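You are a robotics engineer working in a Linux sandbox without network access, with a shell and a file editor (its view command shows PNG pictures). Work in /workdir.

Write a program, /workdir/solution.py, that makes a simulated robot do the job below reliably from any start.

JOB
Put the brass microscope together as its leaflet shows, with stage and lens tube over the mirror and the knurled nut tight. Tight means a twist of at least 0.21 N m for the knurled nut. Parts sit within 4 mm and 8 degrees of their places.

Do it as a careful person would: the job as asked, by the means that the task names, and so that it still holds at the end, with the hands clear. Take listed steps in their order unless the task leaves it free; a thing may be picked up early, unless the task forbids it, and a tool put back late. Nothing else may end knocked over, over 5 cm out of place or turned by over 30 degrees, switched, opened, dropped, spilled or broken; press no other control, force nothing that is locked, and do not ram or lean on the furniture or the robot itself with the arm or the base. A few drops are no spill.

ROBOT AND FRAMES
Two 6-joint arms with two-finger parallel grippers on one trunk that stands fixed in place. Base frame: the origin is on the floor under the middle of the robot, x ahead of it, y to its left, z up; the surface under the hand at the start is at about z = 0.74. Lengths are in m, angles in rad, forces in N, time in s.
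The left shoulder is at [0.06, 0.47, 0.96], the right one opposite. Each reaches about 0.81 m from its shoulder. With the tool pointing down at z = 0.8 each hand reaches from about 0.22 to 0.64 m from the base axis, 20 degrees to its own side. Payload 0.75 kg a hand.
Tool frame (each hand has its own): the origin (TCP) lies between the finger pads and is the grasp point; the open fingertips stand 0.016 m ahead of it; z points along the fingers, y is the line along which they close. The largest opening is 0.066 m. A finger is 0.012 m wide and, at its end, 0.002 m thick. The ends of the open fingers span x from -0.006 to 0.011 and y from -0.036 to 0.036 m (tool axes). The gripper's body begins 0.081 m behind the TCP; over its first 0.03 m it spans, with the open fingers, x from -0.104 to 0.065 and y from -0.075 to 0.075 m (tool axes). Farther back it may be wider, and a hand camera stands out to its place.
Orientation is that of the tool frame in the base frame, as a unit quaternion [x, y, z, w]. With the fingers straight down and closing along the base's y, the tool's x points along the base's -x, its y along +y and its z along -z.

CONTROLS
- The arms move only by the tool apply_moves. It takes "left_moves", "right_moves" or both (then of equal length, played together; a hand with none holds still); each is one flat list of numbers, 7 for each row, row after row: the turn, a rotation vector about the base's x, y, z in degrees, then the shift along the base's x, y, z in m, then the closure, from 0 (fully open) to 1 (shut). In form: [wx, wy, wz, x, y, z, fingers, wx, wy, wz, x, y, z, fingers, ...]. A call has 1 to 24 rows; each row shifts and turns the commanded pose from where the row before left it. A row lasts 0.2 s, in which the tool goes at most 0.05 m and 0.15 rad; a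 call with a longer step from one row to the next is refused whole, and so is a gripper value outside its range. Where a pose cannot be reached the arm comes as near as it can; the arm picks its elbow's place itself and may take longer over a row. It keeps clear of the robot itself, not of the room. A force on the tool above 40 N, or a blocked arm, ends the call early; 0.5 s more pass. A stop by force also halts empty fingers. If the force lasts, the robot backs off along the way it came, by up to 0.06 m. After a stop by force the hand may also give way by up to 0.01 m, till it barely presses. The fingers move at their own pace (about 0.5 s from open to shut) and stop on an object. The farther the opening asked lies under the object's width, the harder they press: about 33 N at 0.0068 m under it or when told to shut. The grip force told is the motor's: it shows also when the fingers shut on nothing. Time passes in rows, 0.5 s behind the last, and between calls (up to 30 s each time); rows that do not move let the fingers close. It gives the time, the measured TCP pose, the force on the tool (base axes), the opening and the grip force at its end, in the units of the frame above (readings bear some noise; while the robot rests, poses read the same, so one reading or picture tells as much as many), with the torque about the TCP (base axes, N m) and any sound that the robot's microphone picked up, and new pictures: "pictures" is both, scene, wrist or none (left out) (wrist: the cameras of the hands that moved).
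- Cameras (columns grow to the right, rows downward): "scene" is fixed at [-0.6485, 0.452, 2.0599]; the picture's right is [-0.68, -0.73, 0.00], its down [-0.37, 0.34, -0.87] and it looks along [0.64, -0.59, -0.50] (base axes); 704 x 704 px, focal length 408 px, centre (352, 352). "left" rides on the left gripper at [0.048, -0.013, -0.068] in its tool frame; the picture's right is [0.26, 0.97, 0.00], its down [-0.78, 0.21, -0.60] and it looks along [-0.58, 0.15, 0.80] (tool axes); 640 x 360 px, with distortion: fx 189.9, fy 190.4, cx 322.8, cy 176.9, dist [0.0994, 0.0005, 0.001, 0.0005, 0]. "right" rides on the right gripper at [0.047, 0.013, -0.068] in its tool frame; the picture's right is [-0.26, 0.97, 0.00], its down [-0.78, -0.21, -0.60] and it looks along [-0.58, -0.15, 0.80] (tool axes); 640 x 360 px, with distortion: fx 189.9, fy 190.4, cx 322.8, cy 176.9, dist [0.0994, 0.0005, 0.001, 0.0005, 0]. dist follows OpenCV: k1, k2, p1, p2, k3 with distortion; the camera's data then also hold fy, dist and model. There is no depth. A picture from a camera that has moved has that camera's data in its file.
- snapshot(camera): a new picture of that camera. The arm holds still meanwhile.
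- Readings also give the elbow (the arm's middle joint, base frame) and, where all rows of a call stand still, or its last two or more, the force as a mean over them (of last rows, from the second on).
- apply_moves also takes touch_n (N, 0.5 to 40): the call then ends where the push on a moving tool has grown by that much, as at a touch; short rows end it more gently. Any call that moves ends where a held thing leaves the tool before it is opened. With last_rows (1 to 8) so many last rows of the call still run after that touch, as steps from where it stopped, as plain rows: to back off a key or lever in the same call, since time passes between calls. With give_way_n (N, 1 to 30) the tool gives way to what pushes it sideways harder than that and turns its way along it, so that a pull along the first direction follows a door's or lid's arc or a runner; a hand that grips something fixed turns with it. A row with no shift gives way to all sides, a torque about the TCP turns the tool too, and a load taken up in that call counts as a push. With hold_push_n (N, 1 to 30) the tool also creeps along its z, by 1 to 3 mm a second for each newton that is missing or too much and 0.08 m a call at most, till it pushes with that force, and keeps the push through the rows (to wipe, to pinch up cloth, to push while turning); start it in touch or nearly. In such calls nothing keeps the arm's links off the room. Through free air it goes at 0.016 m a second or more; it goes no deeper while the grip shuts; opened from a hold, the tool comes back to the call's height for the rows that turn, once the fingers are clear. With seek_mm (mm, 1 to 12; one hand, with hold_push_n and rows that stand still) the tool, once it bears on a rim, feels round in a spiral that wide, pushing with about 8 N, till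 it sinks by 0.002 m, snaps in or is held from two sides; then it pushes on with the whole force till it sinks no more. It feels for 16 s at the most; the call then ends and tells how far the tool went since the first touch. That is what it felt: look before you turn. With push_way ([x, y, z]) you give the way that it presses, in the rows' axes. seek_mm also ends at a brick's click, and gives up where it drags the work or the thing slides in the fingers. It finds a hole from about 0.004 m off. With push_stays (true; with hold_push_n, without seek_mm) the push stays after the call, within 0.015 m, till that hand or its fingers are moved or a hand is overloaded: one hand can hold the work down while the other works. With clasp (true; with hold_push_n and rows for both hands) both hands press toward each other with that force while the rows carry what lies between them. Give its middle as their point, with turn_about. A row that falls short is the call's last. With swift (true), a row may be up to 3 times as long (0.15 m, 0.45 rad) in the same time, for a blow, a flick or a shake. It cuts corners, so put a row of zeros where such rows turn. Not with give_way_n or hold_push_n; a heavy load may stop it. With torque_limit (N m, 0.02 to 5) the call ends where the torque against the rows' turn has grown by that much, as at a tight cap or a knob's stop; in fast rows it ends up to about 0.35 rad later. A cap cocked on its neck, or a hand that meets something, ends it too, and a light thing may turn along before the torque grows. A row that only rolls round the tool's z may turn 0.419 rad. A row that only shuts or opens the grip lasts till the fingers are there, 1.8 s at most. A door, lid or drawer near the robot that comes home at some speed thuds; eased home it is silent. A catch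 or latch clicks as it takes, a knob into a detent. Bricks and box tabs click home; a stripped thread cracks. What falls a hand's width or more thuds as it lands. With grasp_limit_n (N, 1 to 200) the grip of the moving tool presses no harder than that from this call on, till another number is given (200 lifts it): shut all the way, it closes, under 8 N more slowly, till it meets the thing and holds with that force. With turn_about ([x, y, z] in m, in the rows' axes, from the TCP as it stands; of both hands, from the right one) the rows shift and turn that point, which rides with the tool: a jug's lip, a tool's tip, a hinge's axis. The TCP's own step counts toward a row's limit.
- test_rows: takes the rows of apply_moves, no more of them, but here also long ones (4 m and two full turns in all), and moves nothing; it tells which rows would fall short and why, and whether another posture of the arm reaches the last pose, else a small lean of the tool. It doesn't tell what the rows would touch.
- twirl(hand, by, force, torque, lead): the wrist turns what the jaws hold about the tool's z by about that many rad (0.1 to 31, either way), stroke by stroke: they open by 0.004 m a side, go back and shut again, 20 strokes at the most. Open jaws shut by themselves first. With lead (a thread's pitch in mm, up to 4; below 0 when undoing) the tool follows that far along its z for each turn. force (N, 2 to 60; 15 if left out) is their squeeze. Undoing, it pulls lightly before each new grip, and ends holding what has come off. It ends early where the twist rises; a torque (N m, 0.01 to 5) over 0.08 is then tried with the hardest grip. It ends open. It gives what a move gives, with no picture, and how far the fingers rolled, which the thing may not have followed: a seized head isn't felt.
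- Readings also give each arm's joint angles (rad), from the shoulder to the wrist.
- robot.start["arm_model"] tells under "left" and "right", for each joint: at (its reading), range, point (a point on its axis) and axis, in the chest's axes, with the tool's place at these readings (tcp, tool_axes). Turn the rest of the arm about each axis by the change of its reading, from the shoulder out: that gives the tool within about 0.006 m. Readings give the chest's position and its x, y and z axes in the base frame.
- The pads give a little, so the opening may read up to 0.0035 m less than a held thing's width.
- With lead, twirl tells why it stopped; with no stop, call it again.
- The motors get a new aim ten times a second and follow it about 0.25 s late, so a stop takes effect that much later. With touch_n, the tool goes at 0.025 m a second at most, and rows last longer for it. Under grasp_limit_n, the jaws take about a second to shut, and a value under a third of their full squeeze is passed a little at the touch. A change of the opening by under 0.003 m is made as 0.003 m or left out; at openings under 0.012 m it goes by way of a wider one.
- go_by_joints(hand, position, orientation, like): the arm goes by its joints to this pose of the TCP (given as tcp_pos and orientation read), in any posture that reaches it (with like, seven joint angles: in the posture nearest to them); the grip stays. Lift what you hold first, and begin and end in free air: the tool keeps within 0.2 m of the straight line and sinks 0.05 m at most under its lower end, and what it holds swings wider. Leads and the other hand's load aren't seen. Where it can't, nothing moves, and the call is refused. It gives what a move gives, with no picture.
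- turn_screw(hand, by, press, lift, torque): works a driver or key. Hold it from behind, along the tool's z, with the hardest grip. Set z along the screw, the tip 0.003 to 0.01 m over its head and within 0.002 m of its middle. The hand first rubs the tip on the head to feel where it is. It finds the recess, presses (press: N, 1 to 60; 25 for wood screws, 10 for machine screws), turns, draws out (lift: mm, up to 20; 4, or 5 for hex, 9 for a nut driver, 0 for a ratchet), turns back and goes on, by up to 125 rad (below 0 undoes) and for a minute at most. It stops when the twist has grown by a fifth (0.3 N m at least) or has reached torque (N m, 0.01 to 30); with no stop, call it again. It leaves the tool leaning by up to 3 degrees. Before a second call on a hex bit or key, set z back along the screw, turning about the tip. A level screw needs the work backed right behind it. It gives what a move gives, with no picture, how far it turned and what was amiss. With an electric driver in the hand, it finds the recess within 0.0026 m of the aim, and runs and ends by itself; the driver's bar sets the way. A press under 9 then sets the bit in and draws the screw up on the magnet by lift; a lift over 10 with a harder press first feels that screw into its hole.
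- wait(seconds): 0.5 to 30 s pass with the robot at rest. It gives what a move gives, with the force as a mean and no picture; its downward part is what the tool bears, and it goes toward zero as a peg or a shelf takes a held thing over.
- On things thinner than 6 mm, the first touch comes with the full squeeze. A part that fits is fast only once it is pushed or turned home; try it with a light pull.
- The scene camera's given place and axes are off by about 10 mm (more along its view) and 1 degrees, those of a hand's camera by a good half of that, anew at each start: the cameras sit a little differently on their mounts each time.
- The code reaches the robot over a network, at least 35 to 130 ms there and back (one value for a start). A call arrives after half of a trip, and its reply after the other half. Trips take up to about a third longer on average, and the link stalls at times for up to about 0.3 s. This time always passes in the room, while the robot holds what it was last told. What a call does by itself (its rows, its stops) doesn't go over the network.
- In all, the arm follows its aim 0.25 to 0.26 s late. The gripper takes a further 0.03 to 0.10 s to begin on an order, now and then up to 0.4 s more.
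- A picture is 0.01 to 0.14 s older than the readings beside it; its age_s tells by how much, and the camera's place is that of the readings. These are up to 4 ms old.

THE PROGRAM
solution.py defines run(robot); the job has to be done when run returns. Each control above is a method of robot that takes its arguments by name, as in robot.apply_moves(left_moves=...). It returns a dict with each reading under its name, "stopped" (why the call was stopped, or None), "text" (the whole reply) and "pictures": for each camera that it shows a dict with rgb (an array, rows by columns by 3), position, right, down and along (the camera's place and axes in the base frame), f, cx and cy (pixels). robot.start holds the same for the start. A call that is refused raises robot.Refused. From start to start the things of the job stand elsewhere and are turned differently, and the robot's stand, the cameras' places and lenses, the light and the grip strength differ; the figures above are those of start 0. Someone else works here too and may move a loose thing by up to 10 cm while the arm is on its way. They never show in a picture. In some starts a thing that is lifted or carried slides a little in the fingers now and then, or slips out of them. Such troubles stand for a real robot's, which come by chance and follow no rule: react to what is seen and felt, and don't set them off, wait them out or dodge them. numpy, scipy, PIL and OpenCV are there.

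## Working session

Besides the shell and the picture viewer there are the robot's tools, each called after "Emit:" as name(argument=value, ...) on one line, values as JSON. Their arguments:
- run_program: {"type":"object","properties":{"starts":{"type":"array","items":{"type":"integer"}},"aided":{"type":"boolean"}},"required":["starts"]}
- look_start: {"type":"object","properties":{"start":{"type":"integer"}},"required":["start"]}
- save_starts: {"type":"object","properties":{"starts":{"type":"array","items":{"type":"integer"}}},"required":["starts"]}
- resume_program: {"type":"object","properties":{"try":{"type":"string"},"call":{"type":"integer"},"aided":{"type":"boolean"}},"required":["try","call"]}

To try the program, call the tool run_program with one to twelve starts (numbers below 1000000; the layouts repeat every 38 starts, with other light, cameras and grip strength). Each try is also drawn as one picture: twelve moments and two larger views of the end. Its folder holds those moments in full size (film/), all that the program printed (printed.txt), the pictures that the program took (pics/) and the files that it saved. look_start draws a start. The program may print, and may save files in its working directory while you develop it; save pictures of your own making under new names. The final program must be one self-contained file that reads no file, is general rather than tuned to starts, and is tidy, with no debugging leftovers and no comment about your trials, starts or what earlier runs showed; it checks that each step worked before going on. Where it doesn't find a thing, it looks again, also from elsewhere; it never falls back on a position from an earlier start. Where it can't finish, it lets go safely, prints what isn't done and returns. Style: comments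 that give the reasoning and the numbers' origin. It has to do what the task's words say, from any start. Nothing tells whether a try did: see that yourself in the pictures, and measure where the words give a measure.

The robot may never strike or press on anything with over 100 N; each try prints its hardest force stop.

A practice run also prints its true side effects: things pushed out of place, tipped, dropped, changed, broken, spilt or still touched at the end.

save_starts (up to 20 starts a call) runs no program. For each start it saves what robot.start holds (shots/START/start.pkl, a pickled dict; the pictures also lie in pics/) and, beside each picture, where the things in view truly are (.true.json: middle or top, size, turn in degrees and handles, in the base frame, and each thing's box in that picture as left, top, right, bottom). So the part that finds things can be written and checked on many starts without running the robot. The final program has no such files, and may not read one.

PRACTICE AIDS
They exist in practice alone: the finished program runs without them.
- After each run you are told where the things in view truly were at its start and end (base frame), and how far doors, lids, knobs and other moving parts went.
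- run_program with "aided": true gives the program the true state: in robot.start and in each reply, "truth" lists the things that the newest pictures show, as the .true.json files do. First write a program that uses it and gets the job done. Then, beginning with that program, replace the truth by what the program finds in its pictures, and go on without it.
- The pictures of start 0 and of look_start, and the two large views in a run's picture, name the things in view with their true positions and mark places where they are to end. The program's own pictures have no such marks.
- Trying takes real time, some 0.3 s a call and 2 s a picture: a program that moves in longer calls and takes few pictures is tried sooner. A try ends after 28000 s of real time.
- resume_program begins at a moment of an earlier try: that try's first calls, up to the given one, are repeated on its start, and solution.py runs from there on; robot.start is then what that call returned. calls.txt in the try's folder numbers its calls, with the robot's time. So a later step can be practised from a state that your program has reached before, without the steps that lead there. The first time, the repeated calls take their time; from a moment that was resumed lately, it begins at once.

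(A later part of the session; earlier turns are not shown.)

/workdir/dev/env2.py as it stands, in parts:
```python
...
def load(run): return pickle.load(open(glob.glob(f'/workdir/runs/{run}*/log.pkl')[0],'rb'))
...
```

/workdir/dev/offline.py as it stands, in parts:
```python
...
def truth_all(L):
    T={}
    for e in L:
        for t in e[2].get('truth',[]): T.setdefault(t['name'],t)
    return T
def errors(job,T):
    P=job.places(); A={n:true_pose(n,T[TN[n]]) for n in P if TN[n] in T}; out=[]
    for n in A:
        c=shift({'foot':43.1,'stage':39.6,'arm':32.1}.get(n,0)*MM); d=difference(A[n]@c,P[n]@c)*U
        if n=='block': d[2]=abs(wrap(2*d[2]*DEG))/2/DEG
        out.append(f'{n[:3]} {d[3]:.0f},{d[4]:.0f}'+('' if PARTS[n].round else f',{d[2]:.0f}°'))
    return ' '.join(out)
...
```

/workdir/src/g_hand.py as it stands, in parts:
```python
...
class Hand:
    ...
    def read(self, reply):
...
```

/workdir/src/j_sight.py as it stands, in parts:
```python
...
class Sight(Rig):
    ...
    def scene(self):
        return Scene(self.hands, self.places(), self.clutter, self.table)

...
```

```bash
cd /workdir; cat src/k_job.py; for f in main rec env2 offline plansim e13 maps calls crop over; do echo "#### $f"; cat dev/$f.py; done; cat dev/build.sh
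```

```text
# ------------------------------------------------------------------ the job
GRIP_FORCE = 30  # N
# The job asks for 0.21 N m; the wrist's friction blurs the reading by about 0.06.
TWIST = 0.34
PITCH = 1.2 * MM
DRAG = 11  # N, the foot's friction on the table
ANY_TURN = np.inf


class Job(Sight):
    def __init__(self, robot):
        super().__init__(robot)
        self.foot_placed = self.tight = False

    def fetch(self, move):
        hand, name, belief = move.hand, move.name, self.belief
        tool = move.start.place @ move.grip.tool
        grip = inv(belief.place(name)) @ tool
        self.go(hand, raised(tool, self.scene().lift_for(name)), move.grip.width + SPARE)
        for height, tolerance in ((15 * MM, 2.5 * MM), (0, 1.2 * MM)):
            self.look(hand, name)
            if norm((belief.place(name) @ grip - tool)[:3, 3]) > 12 * MM:
                raise Trouble(f"the {name} has been moved")
            off = hand.steer(raised(belief.place(name) @ grip, height), tolerance)
        if norm(off[:2]) > 4 * MM or off[2] > 5.5 * MM:
            raise Trouble(f"the fingers didn't get round the {name}", name)
        hand.shut(GRIP_FORCE)
        if not min(hold.width for hold in PARTS[name].holds) - 5 * MM < hand.gap < move.grip.width + 4 * MM:
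            hand.set_gap(move.grip.width + SPARE)
            raise Trouble(f"the fingers missed the {name}", name)
        hand.holds = name
        belief.hang(name, hand.side)
        # The pads bring the part to their middle and square it up.
        belief.loosen(name, in_pads(belief.local[name], (2, 0.7, 2 if move.grip.firm else 8), (0.5, 2, 0.5)))
        self.look(hand)

    def lift(self, hand):
        if hand.low:
            hand.rise(self.scene().lift_for(hand.holds))
            self.look(hand)

    def release(self, hand, onto):
        name, belief = hand.holds, self.belief
        hand.step(hand.place, hand.place, push=0)
        hand.holds = None
        if onto is None:
            self.stand(name, belief.place(name))
        else:
            belief.hang(name, onto)
            belief.loosen(name, spread(1.5 * DEG, 1 * MM))
        hand.set_gap(hand.gap + SPARE + 2 * MM)
        hand.rise(self.scene().lift_for(name) if name == "foot" else HOVER)
        self.look(hand, name)

    def slide(self, hand, goal):
        """Drag the foot over the table bit by bit, as long as the post stays between the pads."""
        belief, force = self.belief, DRAG
        for _ in range(12):
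            before = belief.place("foot")
            hand.drag(goal @ inv(belief.local["foot"]), force)
            belief.loosen("foot", in_pads(belief.local["foot"], (1, 1, 2), (2, 0.3, 2)))
            belief.know(None, "foot", belief.place("foot") @ shift(z=TABLE - belief.place("foot")[2, 3]), ANY_TURN, (np.inf, np.inf, MM))
            self.look(hand)
            left, gone = (norm((belief.place("foot") - place)[:2, 3]) for place in (goal, before))
            crept = norm(apply(inv(belief.local["foot"]), FINGERTIP - (0, 0, PARTS["foot"].holds[0].depth))[:2])
            print('   drag', len(self.robot.log), f'left {left*1000:.1f} gone {gone*1000:.1f} crept {crept*1000:.1f} force {force}', self.robot.T[TN['foot']]['centre'], self.robot.T[TN['foot']]['yaw'])
            if left < 8 * MM or crept > 4.5 * MM:
                break
            if gone < 0.6 * min(left + gone, 25 * MM):
                force = min(force + 3, 2 * DRAG)
        self.release(hand, None)

    def set_down(self, hand, place):
        name, belief = hand.holds, self.belief
        self.lift(hand)
        self.go(hand, raised(place, 30 * MM) @ inv(belief.local[name]))
        self.look(hand)
        tool = place @ inv(belief.local[name])
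        hand.steer(raised(tool, 5 * MM), 2.5 * MM)
        for _ in range(8):
            height = hand.place[2, 3]
            hand.step(tool, tool, push=8 * MM)
            if height - hand.place[2, 3] < 0.8 * MM and height < tool[2, 3] + 4 * MM:
                break
        self.release(hand, None)

    def insert(self, hand, base, seat):
        """Let the held part down into its seat, a pose in the base's frame."""
        name, belief = hand.holds, self.belief
        part = PARTS[name]

        def off():
            return change_from(belief.place(base) @ seat, belief.place(name))[3:]

        def tool(height, aim=(0, 0, 0)):
            return belief.place(base) @ seat @ pose(rot(z=aim[2]), (*aim[:2], height)) @ inv(belief.local[name])

        if norm(off()[:2]) < 3 * MM and off()[2] < part.snug - 3 * MM:
            hand.steer(tool(off()[2]), point=belief.local[name][:3, 3])
        else:
            self.lift(hand)
            self.go(hand, tool(part.travel + ABOVE_ENTRY))
            for height, tolerance in ((10 * MM, 2 * MM), (4 * MM, 0.8 * MM)):
                self.look(hand, base)
                hand.steer(tool(part.travel + height), tolerance, belief.local[name][:3, 3])
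            print('   at entry', len(self.robot.log), off() * 1000)
        aim = last = np.zeros(3)
        stalls = 0
        for _ in range(70):
            height = off()[2]
            inside = height < part.snug - 3 * MM
            hand.step(tool(height, last), tool(height, aim), push=(8 + min(stalls, 12 if inside else 4)) * MM)
            last = aim
            print('     ', len(self.robot.log), stalls, off() * 1000, aim * 1000, difference(hand.reading, hand.command) * U)
            if height - off()[2] > 0.8 * MM:
                if off()[2] < part.snug - 3 * MM:
                    belief.know(base, name, seat @ shift(z=off()[2]), ANY_TURN, (0.5 * MM, 0.5 * MM, np.inf))
                    aim = last = np.zeros(3)
                    stalls = 0
                continue
            if height < 3 * MM:
                break
            if stalls % 10 == 1:
                if abs(height - part.snug) < 2.5 * MM:
                    belief.know(base, name, seat @ shift(z=part.snug), ANY_TURN, (np.inf, np.inf, 0.5 * MM))
                self.look(hand)
            # It stands on a rim: rub to and fro over the hole's likely place, ever wider, and rock a square hole.
            reach = 0.45 * MM * np.sqrt(stalls)
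            aim = np.array([reach * np.cos(2.4 * stalls), reach * np.sin(2.4 * stalls), 0 if part.round else 2 * DEG * np.sin(1.3 * stalls)])
            stalls += 1
            if stalls > 35:
                break
        if off()[2] > 3 * MM:
            raise Trouble(f"the {name} didn't go in")
        self.release(hand, "foot" if base != "block" else base)

    def carry_out(self, move):
        hand, name, belief = move.hand, move.name, self.belief
        # A round part was planned for as if it stood turned towards the hand.
        end = move.end.place @ inv(move.start.place) @ belief.place(name)
        base = {"seat": PARTS[name].base, "block": "block", "table": None}[move.onto]
        seat = inv(belief.place(base)) @ end
        if move.onto == "seat":
            seat = shift(*(PARTS[name].seat - PARTS[base].seat)[:3, 3]) @ about(2, heading(seat))
        if not hand.holds:
            self.fetch(move)
        if name == "foot":
            self.slide(hand, end)
        elif base is None:
            self.set_down(hand, end)
        else:
            self.insert(hand, base, seat)

    def tighten(self):
        belief, scene, grip = self.belief, self.scene(), TURNING_GRIP
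        hand = max(self.hands.values(), key=lambda hand: scene.turning_room(hand, belief.place("foot")))
        way = hand.arm.signs[5]  # of the last joint, clockwise as seen from above

        def over_nut(roll):
            """The tool on the screw's axis, with its last joint at this angle."""
            tool = belief.place("foot") @ shift(z=belief.between("foot", "nut")[0][2, 3]) @ grip.tool
            return tool @ about(2, roll - way * hand.joints_for(tool)[5])

        self.go(hand, raised(over_nut(0), HOVER), grip.width + SPARE)
        self.look(hand, "nut")
        hand.steer(raised(over_nut(0), 15 * MM), 2 * MM)
        for stroke in range(14):
            self.look(hand, "nut")
            hand.roll(-2.7 - way * hand.joints[5], 0.4, rest=2)
            off = hand.steer(over_nut(-2.7), 1 * MM)
            hand.shut(15)
            before = hand.joints[5]
            print('   stroke', stroke, len(self.robot.log), off * 1000, 'gap', hand.gap, 'nut z', belief.between("foot", "nut")[0][:3, 3] * 1000, self.robot.T[TN['nut']])
            if abs(hand.gap + 1.5 * MM - grip.width) > 3.5 * MM:
                hand.set_gap(grip.width + SPARE)
                raise Trouble("the fingers missed the nut", "nut")
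            reply = hand.roll(5.4, 0.2, torque_limit=0.12)
            print('      ', reply['stopped'], hand.joints[5], hand.twist)
            if reply["stopped"]:
                hand.shut(GRIP_FORCE)
                while way * hand.joints[5] < 2.7 and not self.tight:
                    hand.roll(0.04, rest=2)
                    print('        ', hand.joints[5], hand.twist, difference(hand.reading, hand.command) * U)
                    self.tight = -hand.twist > TWIST
                    if change_from(hand.reading, hand.command)[2] > 0.4: raise SystemExit('lead')
                hand.roll(change_from(hand.command, hand.reading)[2])
            belief.local["nut"] = belief.local["nut"] @ shift(z=-PITCH * abs(hand.joints[5] - before) / (2 * np.pi))
            belief.loosen("nut", spread(0.3 * DEG, np.array([0.2, 0.2, 0.5]) * MM))
            hand.set_gap(grip.width + 12 * MM)
            if self.tight:
                break
        hand.rise(HOVER)
        self.look(hand, "nut")
        if not self.tight:
            raise Trouble("the nut doesn't get tight")

    def advance(self):
        """Do the next thing; False when nothing is left."""
        scene = self.scene()
        held = [hand.holds for hand in self.hands.values() if hand.holds]
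        due = next((name for name in ORDER if not scene.seated(name)), None)
        if not held and not self.tight and due in ("tube", "eyepiece", None):
            self.robot.tag = 'tighten'
            self.tighten()
            return True
        if due is None:
            return False
        if held:
            move = scene.plan(due) if held == [due] else scene.relay(held[0], list(scene.takes(held[0])))
        else:
            move = None if self.foot_placed else scene.plan_foot()
            self.foot_placed = move is None
            move = move or scene.plan(due)
            move = move and scene.with_foresight(move)
        if move is None:
            raise SystemExit(f"no hand can bring the {due} to its place")
        self.robot.tag = move.name
        print('MOVE', len(self.robot.log), move.hand.side, move.name, move.onto, f'lean {lean_of(move.end.place @ move.grip.tool) / DEG:.0f}', difference(move.start.place, move.end.place) * U)
        self.carry_out(move)
        print('  rests', change_from(self.scene().seat_of(move.name), self.belief.place(move.name)) * U if move.onto == 'seat' else difference(move.end.place, self.belief.place(move.name)) * U, self.robot.T[TN[move.name]])
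        return True

    def recover(self, trouble):
        places = {name: self.belief.place(name)[:3, 3] for name in trouble.names}
        for hand in self.hands.values():
            if hand.holds in trouble.names:
                self.belief.forget(hand.holds)
                hand.holds = None
                hand.set_gap(FULL_GAP / 2)
            if hand.holds:
                self.lift(hand)
            elif hand.low:
                hand.rise(HOVER)
        for name, place in places.items():
            self.find(name, place)

    def work(self):
        self.robot.tag = 'survey'
        self.survey()
        last, troubles = None, 0
        for _ in range(40):
            try:
                if last:
                    self.robot.tag = 'recover'
                    self.recover(last)
                    last = None
                if not self.advance():
                    break
            except Trouble as trouble:
                print('TROUBLE', len(self.robot.log), trouble)
                last, troubles = trouble, troubles + 1
                if troubles > 6: break
        for hand in self.hands.values():
            self.park(hand)
#### main

def run(robot):
    import traceback
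    R=Rec(robot); job=Job(R); R.states=[]
    fit0=job.fit
    def fit(view,name,*a):
        f=fit0(view,name,*a)
        if f.count>0: R.fits.append((len(R.log)-1,view.side,name,f.outline.pixels.astype(np.float32),f.hits.astype(np.float32),f.score,f.surprise,bool(a)))
        return f
    job.fit=fit
    reg0=job.register
    def register(view,*a):
        out=reg0(view,*a); b=job.belief
        R.states.append((len(R.log)-1,view.side,view.gap,{n:b.place(n) for n in b.parent},dict(b.parent),out,dict(R.T)))
        return out
    job.register=register
    t0=time.process_time()
    try: job.work(); print('DONE',len(R.log),'cpu',time.process_time()-t0)
    except SystemExit as e: print('EXIT',e)
    except Exception: print(traceback.format_exc())
    finally: R.save(); pickle.dump(R.states,open('states.pkl','wb'))
#### rec


# ---- development only
import pickle, time
TN={'foot':'microscope foot','stage':'microscope stage','column':'brass column','arm':'microscope arm','nut':'knurled nut','tube':'lens tube','eyepiece':'black eyepiece','mirror':'swivel mirror','block':'optics block'}
np.set_printoptions(precision=2,suppress=True,linewidth=200)
U=np.array([57.3,57.3,57.3,1e3,1e3,1e3])
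import builtins
def print(*a):
    with open('dbg.txt','a') as f: builtins.print(*a,file=f)
class Rec:
    def __init__(s,robot):
        s.robot=robot; s.start=robot.start; s.Refused=robot.Refused; s.log=[('start',{},robot.start,'')]; s.tag=''; s.T={}; s.note(robot.start); s.fits=[]; s.last=robot.start
    def note(s,r): s.T.update({t['name']:t for t in r.get('truth',[])})
    def __getattr__(s,name):
        def f(**kw):
            r=getattr(s.robot,name)(**kw); s.log.append((name,kw,r,s.tag)); s.note(r); s.last=r
            if r.get('stopped') or any('reach' in k for k in r): print('   STOP',len(s.log)-1,name,r.get('stopped'),[r[k] for k in r if 'reach' in k])
            return r
        return f
    def save(s):
        pickle.dump(s.log,open('log.pkl','wb')); pickle.dump(s.fits,open('fits.pkl','wb'))
def true_pose(name,t):
    off={'foot':43.1,'stage':39.6,'arm':32.1}.get(name,0)*MM
    c=np.array(t['centre']); c[2]=0.74 if name!='mirror' and abs(t['foot_top_z'][0]-0.74)<0.0015 else t['foot_top_z'][0]
    return pose(rot(z=(t['yaw']-90)*DEG),c)@shift(-off)
#### env2
import glob,pickle,json,sys,time,copy
for _f in sorted(glob.glob('/workdir/src/[a-z]_*.py'))+['/workdir/dev/rec.py']: exec(compile(open(_f).read(),_f,'exec'))
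print=builtins.print
def load(run): return pickle.load(open(glob.glob(f'/workdir/runs/{run}*/log.pkl')[0],'rb'))
def shot(s): return pickle.load(open(f'/workdir/shots/{s}/start.pkl','rb'))
def tile(ims,cols,out):
    h=max(i.shape[0] for i in ims); w=max(i.shape[1] for i in ims); rows=(len(ims)+cols-1)//cols
    M=np.zeros((rows*h,cols*w,3),np.uint8)
    for k,i in enumerate(ims): M[k//cols*h:k//cols*h+i.shape[0],k%cols*w:k%cols*w+i.shape[1]]=i
    cv2.imwrite(out,M)
def measured(r,h):
    t=ARMS[h].tool(np.delete(r[h+'_joint angles'],2)); t[:3,3]=r[h+'_tcp_pos']; return t
def commands(L,h):
    """yields (i, entry, list of commanded joint rows, measured joints)"""
    C=measured(L[0][2],h)
    for i,e in enumerate(L):
        if h+'_tcp_pos' not in e[2]: continue
        rows=[]
        for row in np.reshape(e[1].get(h+'_moves',[]),(-1,7)):
            C=pose(rot(*row[:3]*DEG)@C[:3,:3],C[:3,3]+row[3:6]); rows.append(ARMS[h].joints(C))
        M=measured(e[2],h)
        yield i,e,rows,ARMS[h].joints(M)
        if e[2].get('stopped'): C=M
#### offline
# replay the survey of logged runs through the detection
exec(open('/workdir/dev/env2.py').read())
import os
VERB=os.environ.get('V'); say=builtins.print
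print=say if VERB else (lambda *a:None)
class Fake:
    def __init__(s,start): s.start=start
def truth_all(L):
    T={}
    for e in L:
        for t in e[2].get('truth',[]): T.setdefault(t['name'],t)
    return T
def errors(job,T):
    P=job.places(); A={n:true_pose(n,T[TN[n]]) for n in P if TN[n] in T}; out=[]
    for n in A:
        c=shift({'foot':43.1,'stage':39.6,'arm':32.1}.get(n,0)*MM); d=difference(A[n]@c,P[n]@c)*U
        if n=='block': d[2]=abs(wrap(2*d[2]*DEG))/2/DEG
        out.append(f'{n[:3]} {d[3]:.0f},{d[4]:.0f}'+('' if PARTS[n].round else f',{d[2]:.0f}°'))
    return ' '.join(out)
def replay(run):
    L=load(run); job=Sight(Fake(L[0][2])); views=[]; ok=set(); t0=time.time(); tries=0
    for i,e in enumerate(L):
        if e[3] not in ('','survey'): break
        if i==0 or not e[2].get('pictures'): continue
        for h in job.hands.values(): h.read(e[2])
        for side,p in e[2]['pictures'].items():
            h=job.hands[side]; v=View(p); v.side,v.joints,v.gap=side,h.joints,round(h.gap/MM)
            if side not in ok:
                tries+=1
                if not job.spot_foot(v): continue
                ok.add(side)
            else: job.register(v)
            views.append(v)
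    t1=time.time(); job.review(views); colours=Colours(views,job.MIDDLE,0.44,0.07); t2=time.time()
    missing=job.search(views,colours,job.search(views,colours,set(PARTS)-set(job.belief.things()))); t3=time.time()
    job.review(views); job.table,job.clutter=map_table(views,job.places())
    say(run,'tries',tries,'views',len(views),'missing',missing,errors(job,truth_all(L[:60])),f'{t1-t0:.0f} {t2-t1:.0f} {t3-t2:.0f} {time.time()-t3:.0f}s',flush=True)
    pickle.dump((job.places(),job.table,job.clutter),open(f'/tmp/scene_{run}.pkl','wb'))
    return job,views
def draw(P,table,clutter,tag):
    im=np.zeros((*CELLS,3),np.uint8); im[table]=(90,140,170); H=np.zeros(CELLS); np.maximum.at(H,cells_of(clutter),clutter[:,2]-TABLE); H=cv2.dilate(H,np.ones((2,2)))
    im[H>0]=cv2.applyColorMap(np.uint8(H/0.27*255),cv2.COLORMAP_JET)[H>0]
    for n in P: im[cells_of(apply(P[n],PARTS[n].points))]=(255,255,255)
    im=np.ascontiguousarray(im[::-1,::-1]); cv2.putText(im,tag,(3,14),0,0.45,(0,255,255),1); return im
if __name__=='__main__':
    for run in sys.argv[1:]: replay(run)
#### plansim
exec(open('/workdir/dev/env2.py').read())
def truth_of(s):
    T={}
    for c in ('scene','left','right'):
        for t in json.load(open(f'/workdir/shots/{s}/pics/000_{c}.true.json'))['things']: T[t['name']]=t
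    return T
class Fake:
    def __init__(s,start): s.start=start
def world(s):
    T=truth_of(s); P={n:true_pose(n,T[TN[n]]) for n in PARTS if TN[n] in T}
    if np.dot(P['block'][:3,0],P['mirror'][:3,3]-P['block'][:3,3])<0: P['block']=P['block']@about(2,np.pi)
    F=P['foot']@shift(0.043)
    g=CORNER+CELL*np.stack(np.meshgrid(*[np.arange(n) for n in CELLS],indexing='ij'),-1)
    loc=apply(inv(F),np.dstack([g,np.full(g.shape[:2],TABLE)]))
    table=(loc[...,0]<0.235)&(loc[...,0]>-0.19)&(loc[...,1]>-0.285)&(loc[...,1]<0.37)
    cl=[apply(F,(-0.2-0.36*z,y,z)) for y in np.arange(-0.21,0.22,0.01) for z in np.arange(0,0.27,0.01)]
    cl+=[apply(F,(x,0.385,z)) for x in np.arange(-0.17,-0.04,0.01) for z in np.arange(0,0.15,0.01)]
    return P,np.array(cl),table

def simulate(s,seed=0):
    t0=time.time(); rig=Rig(Fake(shot(s))); P,cl,table=world(s); out=[]; foot_ok=False
    rng=np.random.default_rng(seed*100+s)
    for n in ORDER:
        if n not in P or (seed and n!='mirror' and rng.random()<0.3):
            base=P.get(n,pose(None,(0.35,P['foot'][1,3]-0.2,TABLE)))
            for k in range(100):
                T=shift(*rng.uniform(-0.07,0.07,2))@base@about(2,rng.uniform(-1,1)); pts=apply(T,PARTS[n].points)
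                if table[cells_of(pts)].all() and distance_map(np.vstack([cl]+[apply(P[o],PARTS[o].points) for o in P if o!=n]))[cells_of(pts)].min()>0.015: P[n]=T; break
    try:
      for k in range(25):
        S=Scene(rig.hands,dict(P),cl,table)
        m=None
        if not foot_ok:
            m=S.plan_foot()
            if m is None: foot_ok=True
        if m is None:
            n=next((n for n in ORDER if not S.seated(n)),None)
            if n is None: break
            m=S.plan(n)
            if m is None: out.append('NOPLAN '+n); P[n]=S.seat_of(n); continue
        want=m; m=S.with_foresight(m)
        if m is None: out.append(f'BLOCKED {want.name} by {want.blockers}'); break
        d=difference(P[m.name],m.end.place); P[m.name]=m.end.place; final=m.name!='foot' and Scene(rig.hands,P,cl,table).seated(m.name); T=m.end.place@m.grip.tool
        out.append(f"{m.hand.side[0].upper()}:{m.name[:3]}{'' if final or m.name=='foot' else '>'+m.onto}{'' if m.grip.firm else '~'}/{lean_of(T)/DEG:.0f}{'^' if T[2,0]>0.01 else ''}"+(f'({d[3]*100:.0f},{d[4]*100:.0f},{d[2]/DEG:.0f},ax{abs(T[0,1]):.1f})' if m.name=='foot' else ''))
      else: out.append('LOOP')
    except Trouble as e: out.append('TROUBLE '+str(e))
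    print(s,f'{time.time()-t0:.0f}s',' '.join(out),flush=True)
if __name__=='__main__':
    for a in sys.argv[1:]: simulate(*map(int,a.split('.')))
#### e13
def run(robot):
    import traceback
    R=Rec(robot); job=Job(R); R.tag='survey'; t0=time.process_time()
    try:
        job.survey(); builtins.print('found',len(R.log),'calls',round(time.process_time()-t0),'s')
    except Exception: builtins.print(traceback.format_exc())
    finally: R.save(); pickle.dump((job.places(),job.table,job.clutter),open('scene.pkl','wb'))
#### maps
exec(open('/workdir/dev/offline.py').read().split("if __name__")[0])
k=float(sys.argv[1])
tile([cv2.resize(draw(*pickle.load(open(f,'rb')),f[11:-4]),None,fx=k,fy=k,interpolation=cv2.INTER_NEAREST) for a in sys.argv[3:] for f in sorted(glob.glob(f'/tmp/scene_{a}*.pkl'))],int(sys.argv[2]),'/workdir/pics/o.png')
#### calls
exec(open('/workdir/dev/env2.py').read())
L=load(sys.argv[1]); a,b=int(sys.argv[2]),int(sys.argv[3])
for h in SIDES:
    C=None
    for i,e,rows,q in commands(L,h):
        if rows: C=rows[-1]
        if not a<=i<=b or not rows: continue
        r=e[2]; T=ARMS[h].tool(q)
        print(h[0],i,len(rows),'p',(T[:3,3]*1000).round(1),'q',q.round(2),'lead',(difference(T,ARMS[h].tool(C))*U).round(1),'F',np.round(r[h+'_ft_force'],0),'tw %.2f'%(T[:3,2]@r[h+'_ft_torque']),'gap %.1f'%(r[h+'_finger_gap']*1000),'P' if r.get('pictures') else '',r.get('stopped') or '',r.get('sound') or r.get('sounds') or '')
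#### crop
# usage: crop.py out name max run...   crops round the fitted outline of one thing, raw and with hits
exec(open('/workdir/dev/env2.py').read())
out,name,most=sys.argv[1],sys.argv[2],int(sys.argv[3]); items=[]
for run in sys.argv[4:]:
    L=load(run); F=pickle.load(open(glob.glob(f'/workdir/runs/{run}*/fits.pkl')[0],'rb')); seen={}
    for n,s,nm,px,hit,score,sur,extra in F:
        if nm==name and not extra and len(px)>60: seen[n]=(L[n][2]['pictures'][s]['rgb'],px,hit,score,n,run)
    items+=list(seen.values())
items.sort(key=lambda i:i[3]); items=[items[int(k)] for k in np.linspace(0,len(items)-1,min(most,len(items)))]
ims=[]
for rgb,px,hit,score,n,run in items:
    c=(px.min(0)+px.max(0))/2; h=(px.max(0)-px.min(0)).max()/2+8; k=250/(2*h)
    M=np.array([[k,0,125-k*c[0]],[0,k,125-k*c[1]]]); im=cv2.warpAffine(rgb[...,::-1].copy(),M,(250,250),flags=cv2.INTER_CUBIC); o=im.copy()
    for p,hh in zip(px@M[:,:2].T+M[:,2],hit): cv2.circle(o,(int(p[0]),int(p[1])),1,(0,255,0) if hh>0.4 else (0,0,255),-1)
    cv2.putText(im,f'{run[-3:]} {n} {score:.2f}',(3,14),0,0.5,(0,255,255),1); ims+=[im,o]
tile(ims,6,out)
#### over
# usage: over.py out cols scale x0 y0 x1 y1 run:call[r] ...   (fitted outline points: green hit, red miss)
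exec(open('/workdir/dev/env2.py').read())
out,cols,scale=sys.argv[1],int(sys.argv[2]),float(sys.argv[3]); x0,y0,x1,y1=map(int,sys.argv[4:8]); ims=[]; cache={}
for a in sys.argv[8:]:
    run,a=a.split(':')
    if run not in cache: cache={run:(load(run),pickle.load(open(glob.glob(f'/workdir/runs/{run}*/fits.pkl')[0],'rb')))}
    L,F=cache[run]
    raw=a.endswith('r'); i=int(a.rstrip('r'))
    while not L[i][2].get('pictures'): i-=1
    for side,p in L[i][2]['pictures'].items():
        im=cv2.resize(p['rgb'][y0:y1,x0:x1,::-1],None,fx=scale,fy=scale,interpolation=cv2.INTER_CUBIC if scale>=1 else cv2.INTER_AREA); last={}
        for n,s,name,px,hit,score,sur,extra in F:
            if n==i and s==side and not extra: last[name]=(px,hit,score)
        for name,(px,hit,score) in last.items():
            if not raw:
                for (u,v),h in zip(px,hit): cv2.circle(im,(int((u-x0+.5)*scale),int((v-y0+.5)*scale)),1 if scale>1.1 else 0,(0,255,0) if h>0.4 else (0,0,255),-1)
        cv2.putText(im,f'{run[-3:]} {i} {side[0]} {L[i][3]} '+' '.join(f'{n[:3]} {v[2]:.2f}' for n,v in last.items()),(3,14),0,0.45,(0,255,255),1); ims.append(im)
tile(ims,cols,out)
cd /workdir; cat src/[a-z]_*.py dev/rec.py dev/${1:-main}.py > solution.py; python3 -m py_compile solution.py && rm -rf __pycache__ && wc -l solution.py
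```

```bash
cd /workdir; export OMP_NUM_THREADS=1 OPENBLAS_NUM_THREADS=1; for s in 5 12 11; do echo "== $s"; grep -c . runs/021_start$s/dbg.txt; awk '$3>0.42' runs/021_start$s/dbg.txt | head -50; done; cat runs/021_start11/printed.txt | tail -12
```

```text
== 5
80
    cand eyepiece 0.93 [ 593.38 -118.49  740.  ] [0. 0. 1.] -0.12338095703887485 0.0
    cand eyepiece 0.93 [ 593.72 -118.54  740.  ] [0. 0. 1.] 0.26698892937271573 1.0
    cand column 0.93 [ 450.11 -160.58  740.  ] [0. 0. 1.] 1.0027629653570147 0.0
    cand block 0.92 [ 487.22 -235.92  740.  ] [0. 0. 1.] -175.3830773019783 0.0
    cand block 0.92 [ 487.2  -235.92  740.  ] [0. 0. 1.] -175.40089178910236 1.0
    cand block 0.92 [ 487.3  -235.95  740.  ] [0. 0. 1.] -175.37745891735784 1.0
    cand stage 0.87 [321.96 134.73 740.  ] [0. 0. 1.] 57.13116467532945 0.0
    cand arm 0.84 [501.92 121.86 740.  ] [0. 0. 1.] 84.06152430403472 0.0
    cand block 0.83 [ 487.07 -235.49  740.  ] [0. 0. 1.] 4.673186986742611 1.0
    cand block 0.83 [ 487.07 -235.57  740.  ] [0. 0. 1.] 4.664495825799281 1.0
    cand arm 0.83 [501.72 121.39 740.  ] [0. 0. 1.] 84.00479019279553 0.9583333333333334
    cand block 0.83 [ 487.08 -235.39  740.  ] [0. 0. 1.] 4.654202542745853 1.0
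    cand tube 0.82 [345.53  38.94 740.  ] [0. 0. 1.] -1.2921651117781654 0.0
    cand nut 0.61 [501.56 122.21 740.  ] [0. 0. 1.] -0.1559245926865708 0.75
    cand nut 0.53 [ 450.99 -163.22  740.  ] [0. 0. 1.] 0.9430889322827911 0.43333333333333335
    cand column 0.50 [504.73 177.91 740.  ] [0. 0. 1.] -0.06655329762507779 0.30833333333333335
    cand column 0.48 [502.36 121.33 740.  ] [0. 0. 1.] 1.721178236549196 0.5083333333333333
    cand nut 0.48 [510.33 180.97 740.  ] [0. 0. 1.] -1.2973035347941828 0.39166666666666666
    cand block 0.47 [ 523.9 -233.   740. ] [0. 0. 1.] -175.467161003956 0.7416666666666667
    cand block 0.47 [ 523.24 -233.09  740.  ] [0. 0. 1.] 4.582952714296583 0.8166666666666667
    cand eyepiece 0.44 [698.56 -42.55 740.  ] [0. 0. 1.] 0.0 0.0
    cand mirror 0.44 [ 451.27 -152.67  740.  ] [0. 0. 1.] 150.0 0.26666666666666666
    cand mirror 0.43 [ 445.22 -153.84  740.  ] [0. 0. 1.] 14.999999999999998 0.26666666666666666
    cand mirror 0.43 [ 448.73 -155.33  740.  ] [0. 0. 1.] -30.00000000000003 0.10833333333333334
    cand arm 0.43 [506.45 185.55 740.  ] [0. 0. 1.] -90.00000000000001 0.55
    cand mirror 0.72 [ 430.81 -240.72  759.59] [ 0.   -0.01  1.  ] -161.3971409115773 0.11666666666666667
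    cand mirror 0.72 [ 430.7  -240.3   760.32] [ 0. -0.  1.] -160.47075276261853 0.7833333333333333
    cand mirror 0.72 [ 430.62 -241.08  758.63] [ 0.   -0.01  1.  ] -160.66802163854967 0.7916666666666666
    cand mirror 0.71 [ 431.3  -241.62  760.25] [-0.    0.01  1.  ] -158.1219760836655 0.8333333333333334
    cand mirror 0.70 [ 430.32 -240.33  758.67] [ 0.01 -0.04  1.  ] -163.98750495653206 0.7833333333333333
    cand mirror 0.52 [ 428.81 -240.93  759.89] [-0.01 -0.02  1.  ] 13.29959407960014 0.2833333333333333
    cand mirror 0.49 [ 430.44 -241.17  759.81] [-0.01 -0.01  1.  ] 21.45227167413091 0.48333333333333334
    cand mirror 0.48 [ 432.11 -240.46  758.87] [-0.02 -0.01  1.  ] 169.08999441247516 0.30833333333333335
    cand mirror 0.48 [ 427.83 -241.43  760.26] [0.01 0.01 1.  ] 6.9955394300478195 0.375
    cand mirror 0.47 [ 431.72 -240.61  759.07] [-0.   -0.01  1.  ] 24.313761469342058 0.4583333333333333
    cand mirror 0.46 [ 432.51 -241.66  760.43] [-0.02  0.04  1.  ] -135.27536922973007 0.4
    cand mirror 0.44 [ 451.27 -152.67  740.  ] [0. 0. 1.] 150.0 0.26666666666666666
    cand mirror 0.44 [ 445.22 -153.84  740.  ] [0. 0. 1.] 14.999999999999998 0.26666666666666666
    cand mirror 0.43 [ 431.41 -240.43  760.  ] [0. 0. 1.] 49.61692269802172 0.24166666666666667
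    cand nut 0.66 [ 450.51 -161.7   740.  ] [0. 0. 1.] -0.4469370027206167 0.30833333333333335
    cand nut 0.66 [ 450.51 -161.7   740.  ] [0. 0. 1.] -0.4469370027206167 0.30833333333333335
    cand nut 0.95 [ 338.24 -356.02  740.  ] [0. 0. 1.] 0.661176998393993 0.0
    cand nut 0.95 [ 338.06 -356.18  740.  ] [0. 0. 1.] -1.0321236517266803 0.975
    cand nut 0.57 [ 448.69 -160.44  740.  ] [0. 0. 1.] 0.11438249755291847 0.375
== 12
72
    cand nut 0.91 [335.59 -92.99 740.  ] [0. 0. 1.] 0.3804023483243726 0.0
    cand block 0.87 [516.83  -3.53 740.  ] [0. 0. 1.] -170.3165338331446 0.0
    cand block 0.86 [516.36  -3.46 740.  ] [0. 0. 1.] -170.32499924217598 0.9916666666666667
    cand stage 0.85 [297.06 380.59 740.  ] [0. 0. 1.] -68.45922864413141 0.0
    cand column 0.81 [609.76 194.71 740.  ] [0. 0. 1.] -1.8137501243395449 0.0
    cand block 0.80 [516.3   -3.54 740.  ] [0. 0. 1.] 9.642256443527037 1.0
    cand tube 0.80 [364.32  98.04 740.  ] [0. 0. 1.] -0.8140427451186628 0.0
    cand block 0.79 [516.84  -3.66 740.  ] [0. 0. 1.] 9.63521840092981 0.9916666666666667
    cand arm 0.78 [530.95 306.75 740.  ] [0. 0. 1.] -30.40261648109812 0.0
    cand stage 0.60 [339.88 273.02 740.  ] [0. 0. 1.] 111.32234845112124 0.65
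    cand nut 0.48 [608.47 195.72 740.  ] [0. 0. 1.] -1.4295694039649998 0.35833333333333334
    cand arm 0.47 [585.19 276.25 740.  ] [0. 0. 1.] 151.98322001426652 0.5916666666666667
    cand block 0.47 [567.5    4.98 740.  ] [0. 0. 1.] 9.624104531433133 0.7166666666666667
    cand block 0.45 [540.39  -1.82 740.  ] [0. 0. 1.] 14.999999999999995 0.8333333333333334
    cand mirror 0.43 [605.06 192.84 740.  ] [0. 0. 1.] 90.0 0.13333333333333333
    cand mirror 0.63 [461.22 -11.83 759.74] [-0.01 -0.01  1.  ] -154.8314152450251 0.11666666666666667
    cand mirror 0.63 [461.27 -12.37 759.88] [-0.  0.  1.] -155.59213053864627 0.9666666666666667
    cand mirror 0.63 [461.1  -12.47 759.78] [0.   0.01 1.  ] -156.15192165988603 0.95
    cand mirror 0.63 [461.16 -11.87 759.69] [-0.   -0.01  1.  ] -154.5611648514191 0.9583333333333334
    cand mirror 0.52 [462.01 -12.37 758.62] [0. 0. 1.] -173.72999091959178 0.36666666666666664
    cand mirror 0.44 [605.06 192.84 740.  ] [0. 0. 1.] 90.0 0.13333333333333333
    cand mirror 0.43 [461.63 -12.95 760.  ] [0. 0. 1.] -110.31653383314462 0.25
    cand mirror 0.43 [606.5  189.79 740.  ] [0. 0. 1.] 119.99999999999999 0.175
    cand mirror 0.43 [461.63 -12.95 760.  ] [0. 0. 1.] 54.68346616685538 0.2
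    cand mirror 0.43 [461.63 -12.95 760.  ] [0. 0. 1.] 9.683466166855384 0.325
    cand mirror 0.43 [461.63 -12.95 760.  ] [0. 0. 1.] 144.68346616685537 0.175
    cand mirror 0.43 [460.51 -14.19 760.21] [ 0.01 -0.01  1.  ] 23.492100721402817 0.25833333333333336
    cand eyepiece 0.89 [430.43  91.8  740.  ] [0. 0. 1.] 0.2386130024306576 0.0
    cand eyepiece 0.44 [727.59  27.67 740.  ] [0. 0. 1.] -0.0012612596601025274 0.0
    cand eyepiece 0.43 [722.56  41.45 740.  ] [0. 0. 1.] 0.0 0.0
== 11
92
    cand nut 0.92 [271.34  22.3  740.  ] [0. 0. 1.] -0.5122549937256364 0.0
    cand stage 0.88 [568.67 244.7  740.  ] [0. 0. 1.] 169.60911653299337 0.0
    cand column 0.86 [288.37 199.44 740.  ] [0. 0. 1.] 0.2523142396832931 0.0
    cand arm 0.81 [570.15 -19.58 740.  ] [0. 0. 1.] -50.683912697135106 0.0
    cand arm 0.81 [570.1  -19.63 740.  ] [0. 0. 1.] -50.68391340536131 0.9916666666666667
    cand block 0.80 [408.99 -21.45 740.  ] [0. 0. 1.] -169.20537517736943 0.0
    cand block 0.79 [408.92 -21.46 740.  ] [0. 0. 1.] -169.2013381570408 1.0
    cand block 0.78 [408.9  -21.35 740.  ] [0. 0. 1.] -169.21376342173673 1.0
    cand block 0.74 [408.61 -21.47 740.  ] [0. 0. 1.] 10.693419824216448 1.0
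    cand block 0.73 [408.53 -21.39 740.  ] [0. 0. 1.] 10.649156551995098 1.0
    cand tube 0.62 [ 281.43 -177.03  740.  ] [0. 0. 1.] 0.17515101899096575 0.0
    cand nut 0.62 [570.83 -20.07 740.  ] [0. 0. 1.] -0.41374417540626124 0.775
    cand tube 0.60 [ 284.47 -168.22  740.  ] [0. 0. 1.] -0.45923611483871807 0.525
    cand tube 0.60 [ 283.08 -172.4   740.  ] [0. 0. 1.] 0.425100055823712 0.7166666666666667
    cand column 0.57 [ 271.74 -201.74  740.  ] [0. 0. 1.] 0.5160295050503326 0.0
    cand block 0.53 [400.87 -23.05 740.  ] [0. 0. 1.] 10.540899754867826 0.925
    cand tube 0.52 [ 277.15 -187.93  740.  ] [0. 0. 1.] 1.5168412909698725 0.2916666666666667
    cand mirror 0.47 [590.84 -55.88 740.  ] [0. 0. 1.] -160.31903297519736 0.13333333333333333
    cand nut 0.47 [289.29 197.14 740.  ] [0. 0. 1.] 0.38540792016034087 0.425
    cand block 0.46 [395.07 -24.31 740.  ] [0. 0. 1.] -169.54252265317402 0.9166666666666666
    cand block 0.46 [423.96 -18.86 740.  ] [0. 0. 1.] 10.27116993880709 0.9083333333333333
    cand arm 0.45 [608.3  -69.93 740.  ] [0. 0. 1.] 123.77669960361955 0.5666666666666667
    cand arm 0.45 [609.99 -63.8  740.  ] [0. 0. 1.] 135.0 0.5166666666666667
    cand eyepiece 0.44 [ 902.56 -378.55  740.  ] [0. 0. 1.] 0.0 0.0
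    cand column 0.43 [571.13 -22.56 740.  ] [0. 0. 1.] 0.0 0.4166666666666667
    cand mirror 0.43 [563.82 -20.79 740.  ] [0. 0. 1.] 54.8252252104802 0.14166666666666666
    cand mirror 0.70 [355.39 -30.83 761.84] [-0.04  0.02  1.  ] -155.14134930531694 0.10833333333333334
    cand mirror 0.67 [355.46 -30.65 761.96] [-0.05  0.    1.  ] -155.32808099152322 0.925
    cand mirror 0.67 [355.53 -30.23 762.08] [-0.05 -0.01  1.  ] -153.59465856434863 0.8583333333333333
    cand mirror 0.66 [354.37 -29.79 760.96] [-0.03 -0.04  1.  ] -160.25209010524887 0.7416666666666667
    cand mirror 0.63 [354.73 -32.05 761.59] [-0.01  0.05  1.  ] -149.8777166513847 0.8583333333333333
    cand mirror 0.56 [565.96 -18.62 740.  ] [0. 0. 1.] 49.095778550141034 0.058333333333333334
    cand mirror 0.56 [593.33 -56.76 740.  ] [0. 0. 1.] -158.6078261838225 0.19166666666666668
    cand mirror 0.49 [571.84 -31.96 740.  ] [0. 0. 1.] 59.4613532926593 0.2
    cand mirror 0.48 [354.53 -32.39 762.53] [-0.02 -0.03  1.  ] 29.602999930621543 0.38333333333333336
    cand mirror 0.46 [599.73 -58.21 740.  ] [0. 0. 1.] 134.25548907930502 0.09166666666666666
    cand mirror 0.45 [355.12 -32.08 759.77] [ 0.04 -0.03  1.  ] 31.59329685208797 0.25
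    cand mirror 0.45 [353.98 -31.94 760.  ] [0. 0. 1.] 10.794624822630551 0.225
    cand eyepiece 0.44 [ 902.56 -378.55  740.  ] [0. 0. 1.] 0.0 0.0
    cand mirror 0.44 [353.07 -33.58 760.19] [ 0.01 -0.04  1.  ] 175.91700908265653 0.2916666666666667
    cand mirror 0.43 [353.98 -31.94 760.  ] [0. 0. 1.] -109.20537517736945 0.20833333333333334
    cand eyepiece 0.46 [ 898.91 -335.16  740.  ] [0. 0. 1.] -0.34358649715195816 0.0
    cand eyepiece 0.46 [ 898.91 -335.16  740.  ] [0. 0. 1.] -0.34358649715195816 0.0
    cand eyepiece 0.44 [722.56  93.45 740.  ] [0. 0. 1.] 0.0 0.0
    cand eyepiece 0.44 [722.56  93.45 740.  ] [0. 0. 1.] 0.0 0.0
Traceback (most recent call last):
  File "solution.py", line 2142, in run
    job.survey(); builtins.print('found',len(R.log),'calls',round(time.process_time()-t0),'s')
    ~~~~~~~~~~^^
  File "solution.py", line 1835, in survey
    raise Trouble(f"the {' and the '.join(sorted(missing))} can't be found")
<run_path>.Trouble: the eyepiece can't be found
```

```bash
cd /workdir; export OMP_NUM_THREADS=1 OPENBLAS_NUM_THREADS=1; cat > /tmp/acc.py <<'E'
exec(open('/workdir/dev/offline.py').read().split("if __name__")[0])
import shutil
class J: pass
for d in sorted(glob.glob('/workdir/runs/021_*')):
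    run=d.split('/')[-1]; L=pickle.load(open(d+'/log.pkl','rb')); P,t,c=pickle.load(open(d+'/scene.pkl','rb')); j=J(); j.places=lambda:P
    say(run,len(L),errors(j,truth_all(L[:60]))); shutil.copy(d+'/scene.pkl',f'/tmp/scene_{run}.pkl')
E
python3 /tmp/acc.py; python3 dev/maps.py 1.4 4 021
```

```text
021_start0 44 foo -3,1,0° blo -2,0,0° mir -2,0,-1° sta -3,1,1° col -3,1 arm -3,-0,0° nut -2,-2 tub -1,1 eye -3,-1
021_start10 42 foo -1,4,0° blo 0,3,0° mir 1,4,0° sta -2,4,0° col -0,3 arm -2,5,1° nut -1,3 tub 1,5 eye -2,3
021_start11 143 foo 8,-2,-0° blo 8,-3,0° mir 8,-1,-0° sta 10,-1,-0° col 8,-1 arm 8,-3,-1° nut 7,-1 tub 7,-2
021_start12 68 foo 2,-1,-0° blo 2,-2,0° mir 2,-1,-0° sta 3,0,-0° col 4,-2 arm 4,-0,-0° nut 2,-1 tub 3,-1 eye 3,-1
021_start13 43 foo 3,6,1° blo 5,4,1° mir 4,5,1° sta 0,5,1° col 3,4 arm 3,8,1° nut 1,4 tub 5,7 eye 5,3
021_start14 43 foo 2,2,0° blo 3,1,0° mir 3,-0,1° sta 2,2,0° col 2,2 arm 2,3,1° nut 4,1 tub 4,1 eye 3,-1
021_start15 43 foo -1,-7,-1° blo -2,-8,0° mir -1,-7,-1° sta -0,-5,-0° col 2,-7 arm 2,-4,-0° nut -1,-6 tub -0,-9 eye -3,-9
021_start2 42 foo 0,-2,0° blo 3,-2,0° mir 2,-3,-0° sta 0,-2,0° col 1,-2 arm 0,-1,-0° nut 1,-3 tub 3,-4 eye 2,-2
021_start32 42 foo 5,3,1° blo 7,2,1° mir 7,1,1° sta 4,6,0° col 8,1 arm 3,4,1° nut 4,3 tub 5,1 eye 7,4
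021_start36 42 foo 5,2,1° blo 7,2,0° mir 6,2,0° sta 6,1,0° col 7,3 arm 4,2,-0° nut 7,1 tub 7,2 eye 8,1
021_start5 94 foo 3,1,0° blo 3,0,1° mir 2,-0,1° sta 2,2,-0° col 3,0 arm 2,2,-0° nut 3,-0 tub 2,1 eye 3,0
021_start8 42 foo 0,-2,0° blo 1,-3,0° mir 1,-2,1° sta 0,-2,-0° col 0,-3 arm 2,-2,-0° nut 1,-4 tub 1,-3 eye 2,-3
```

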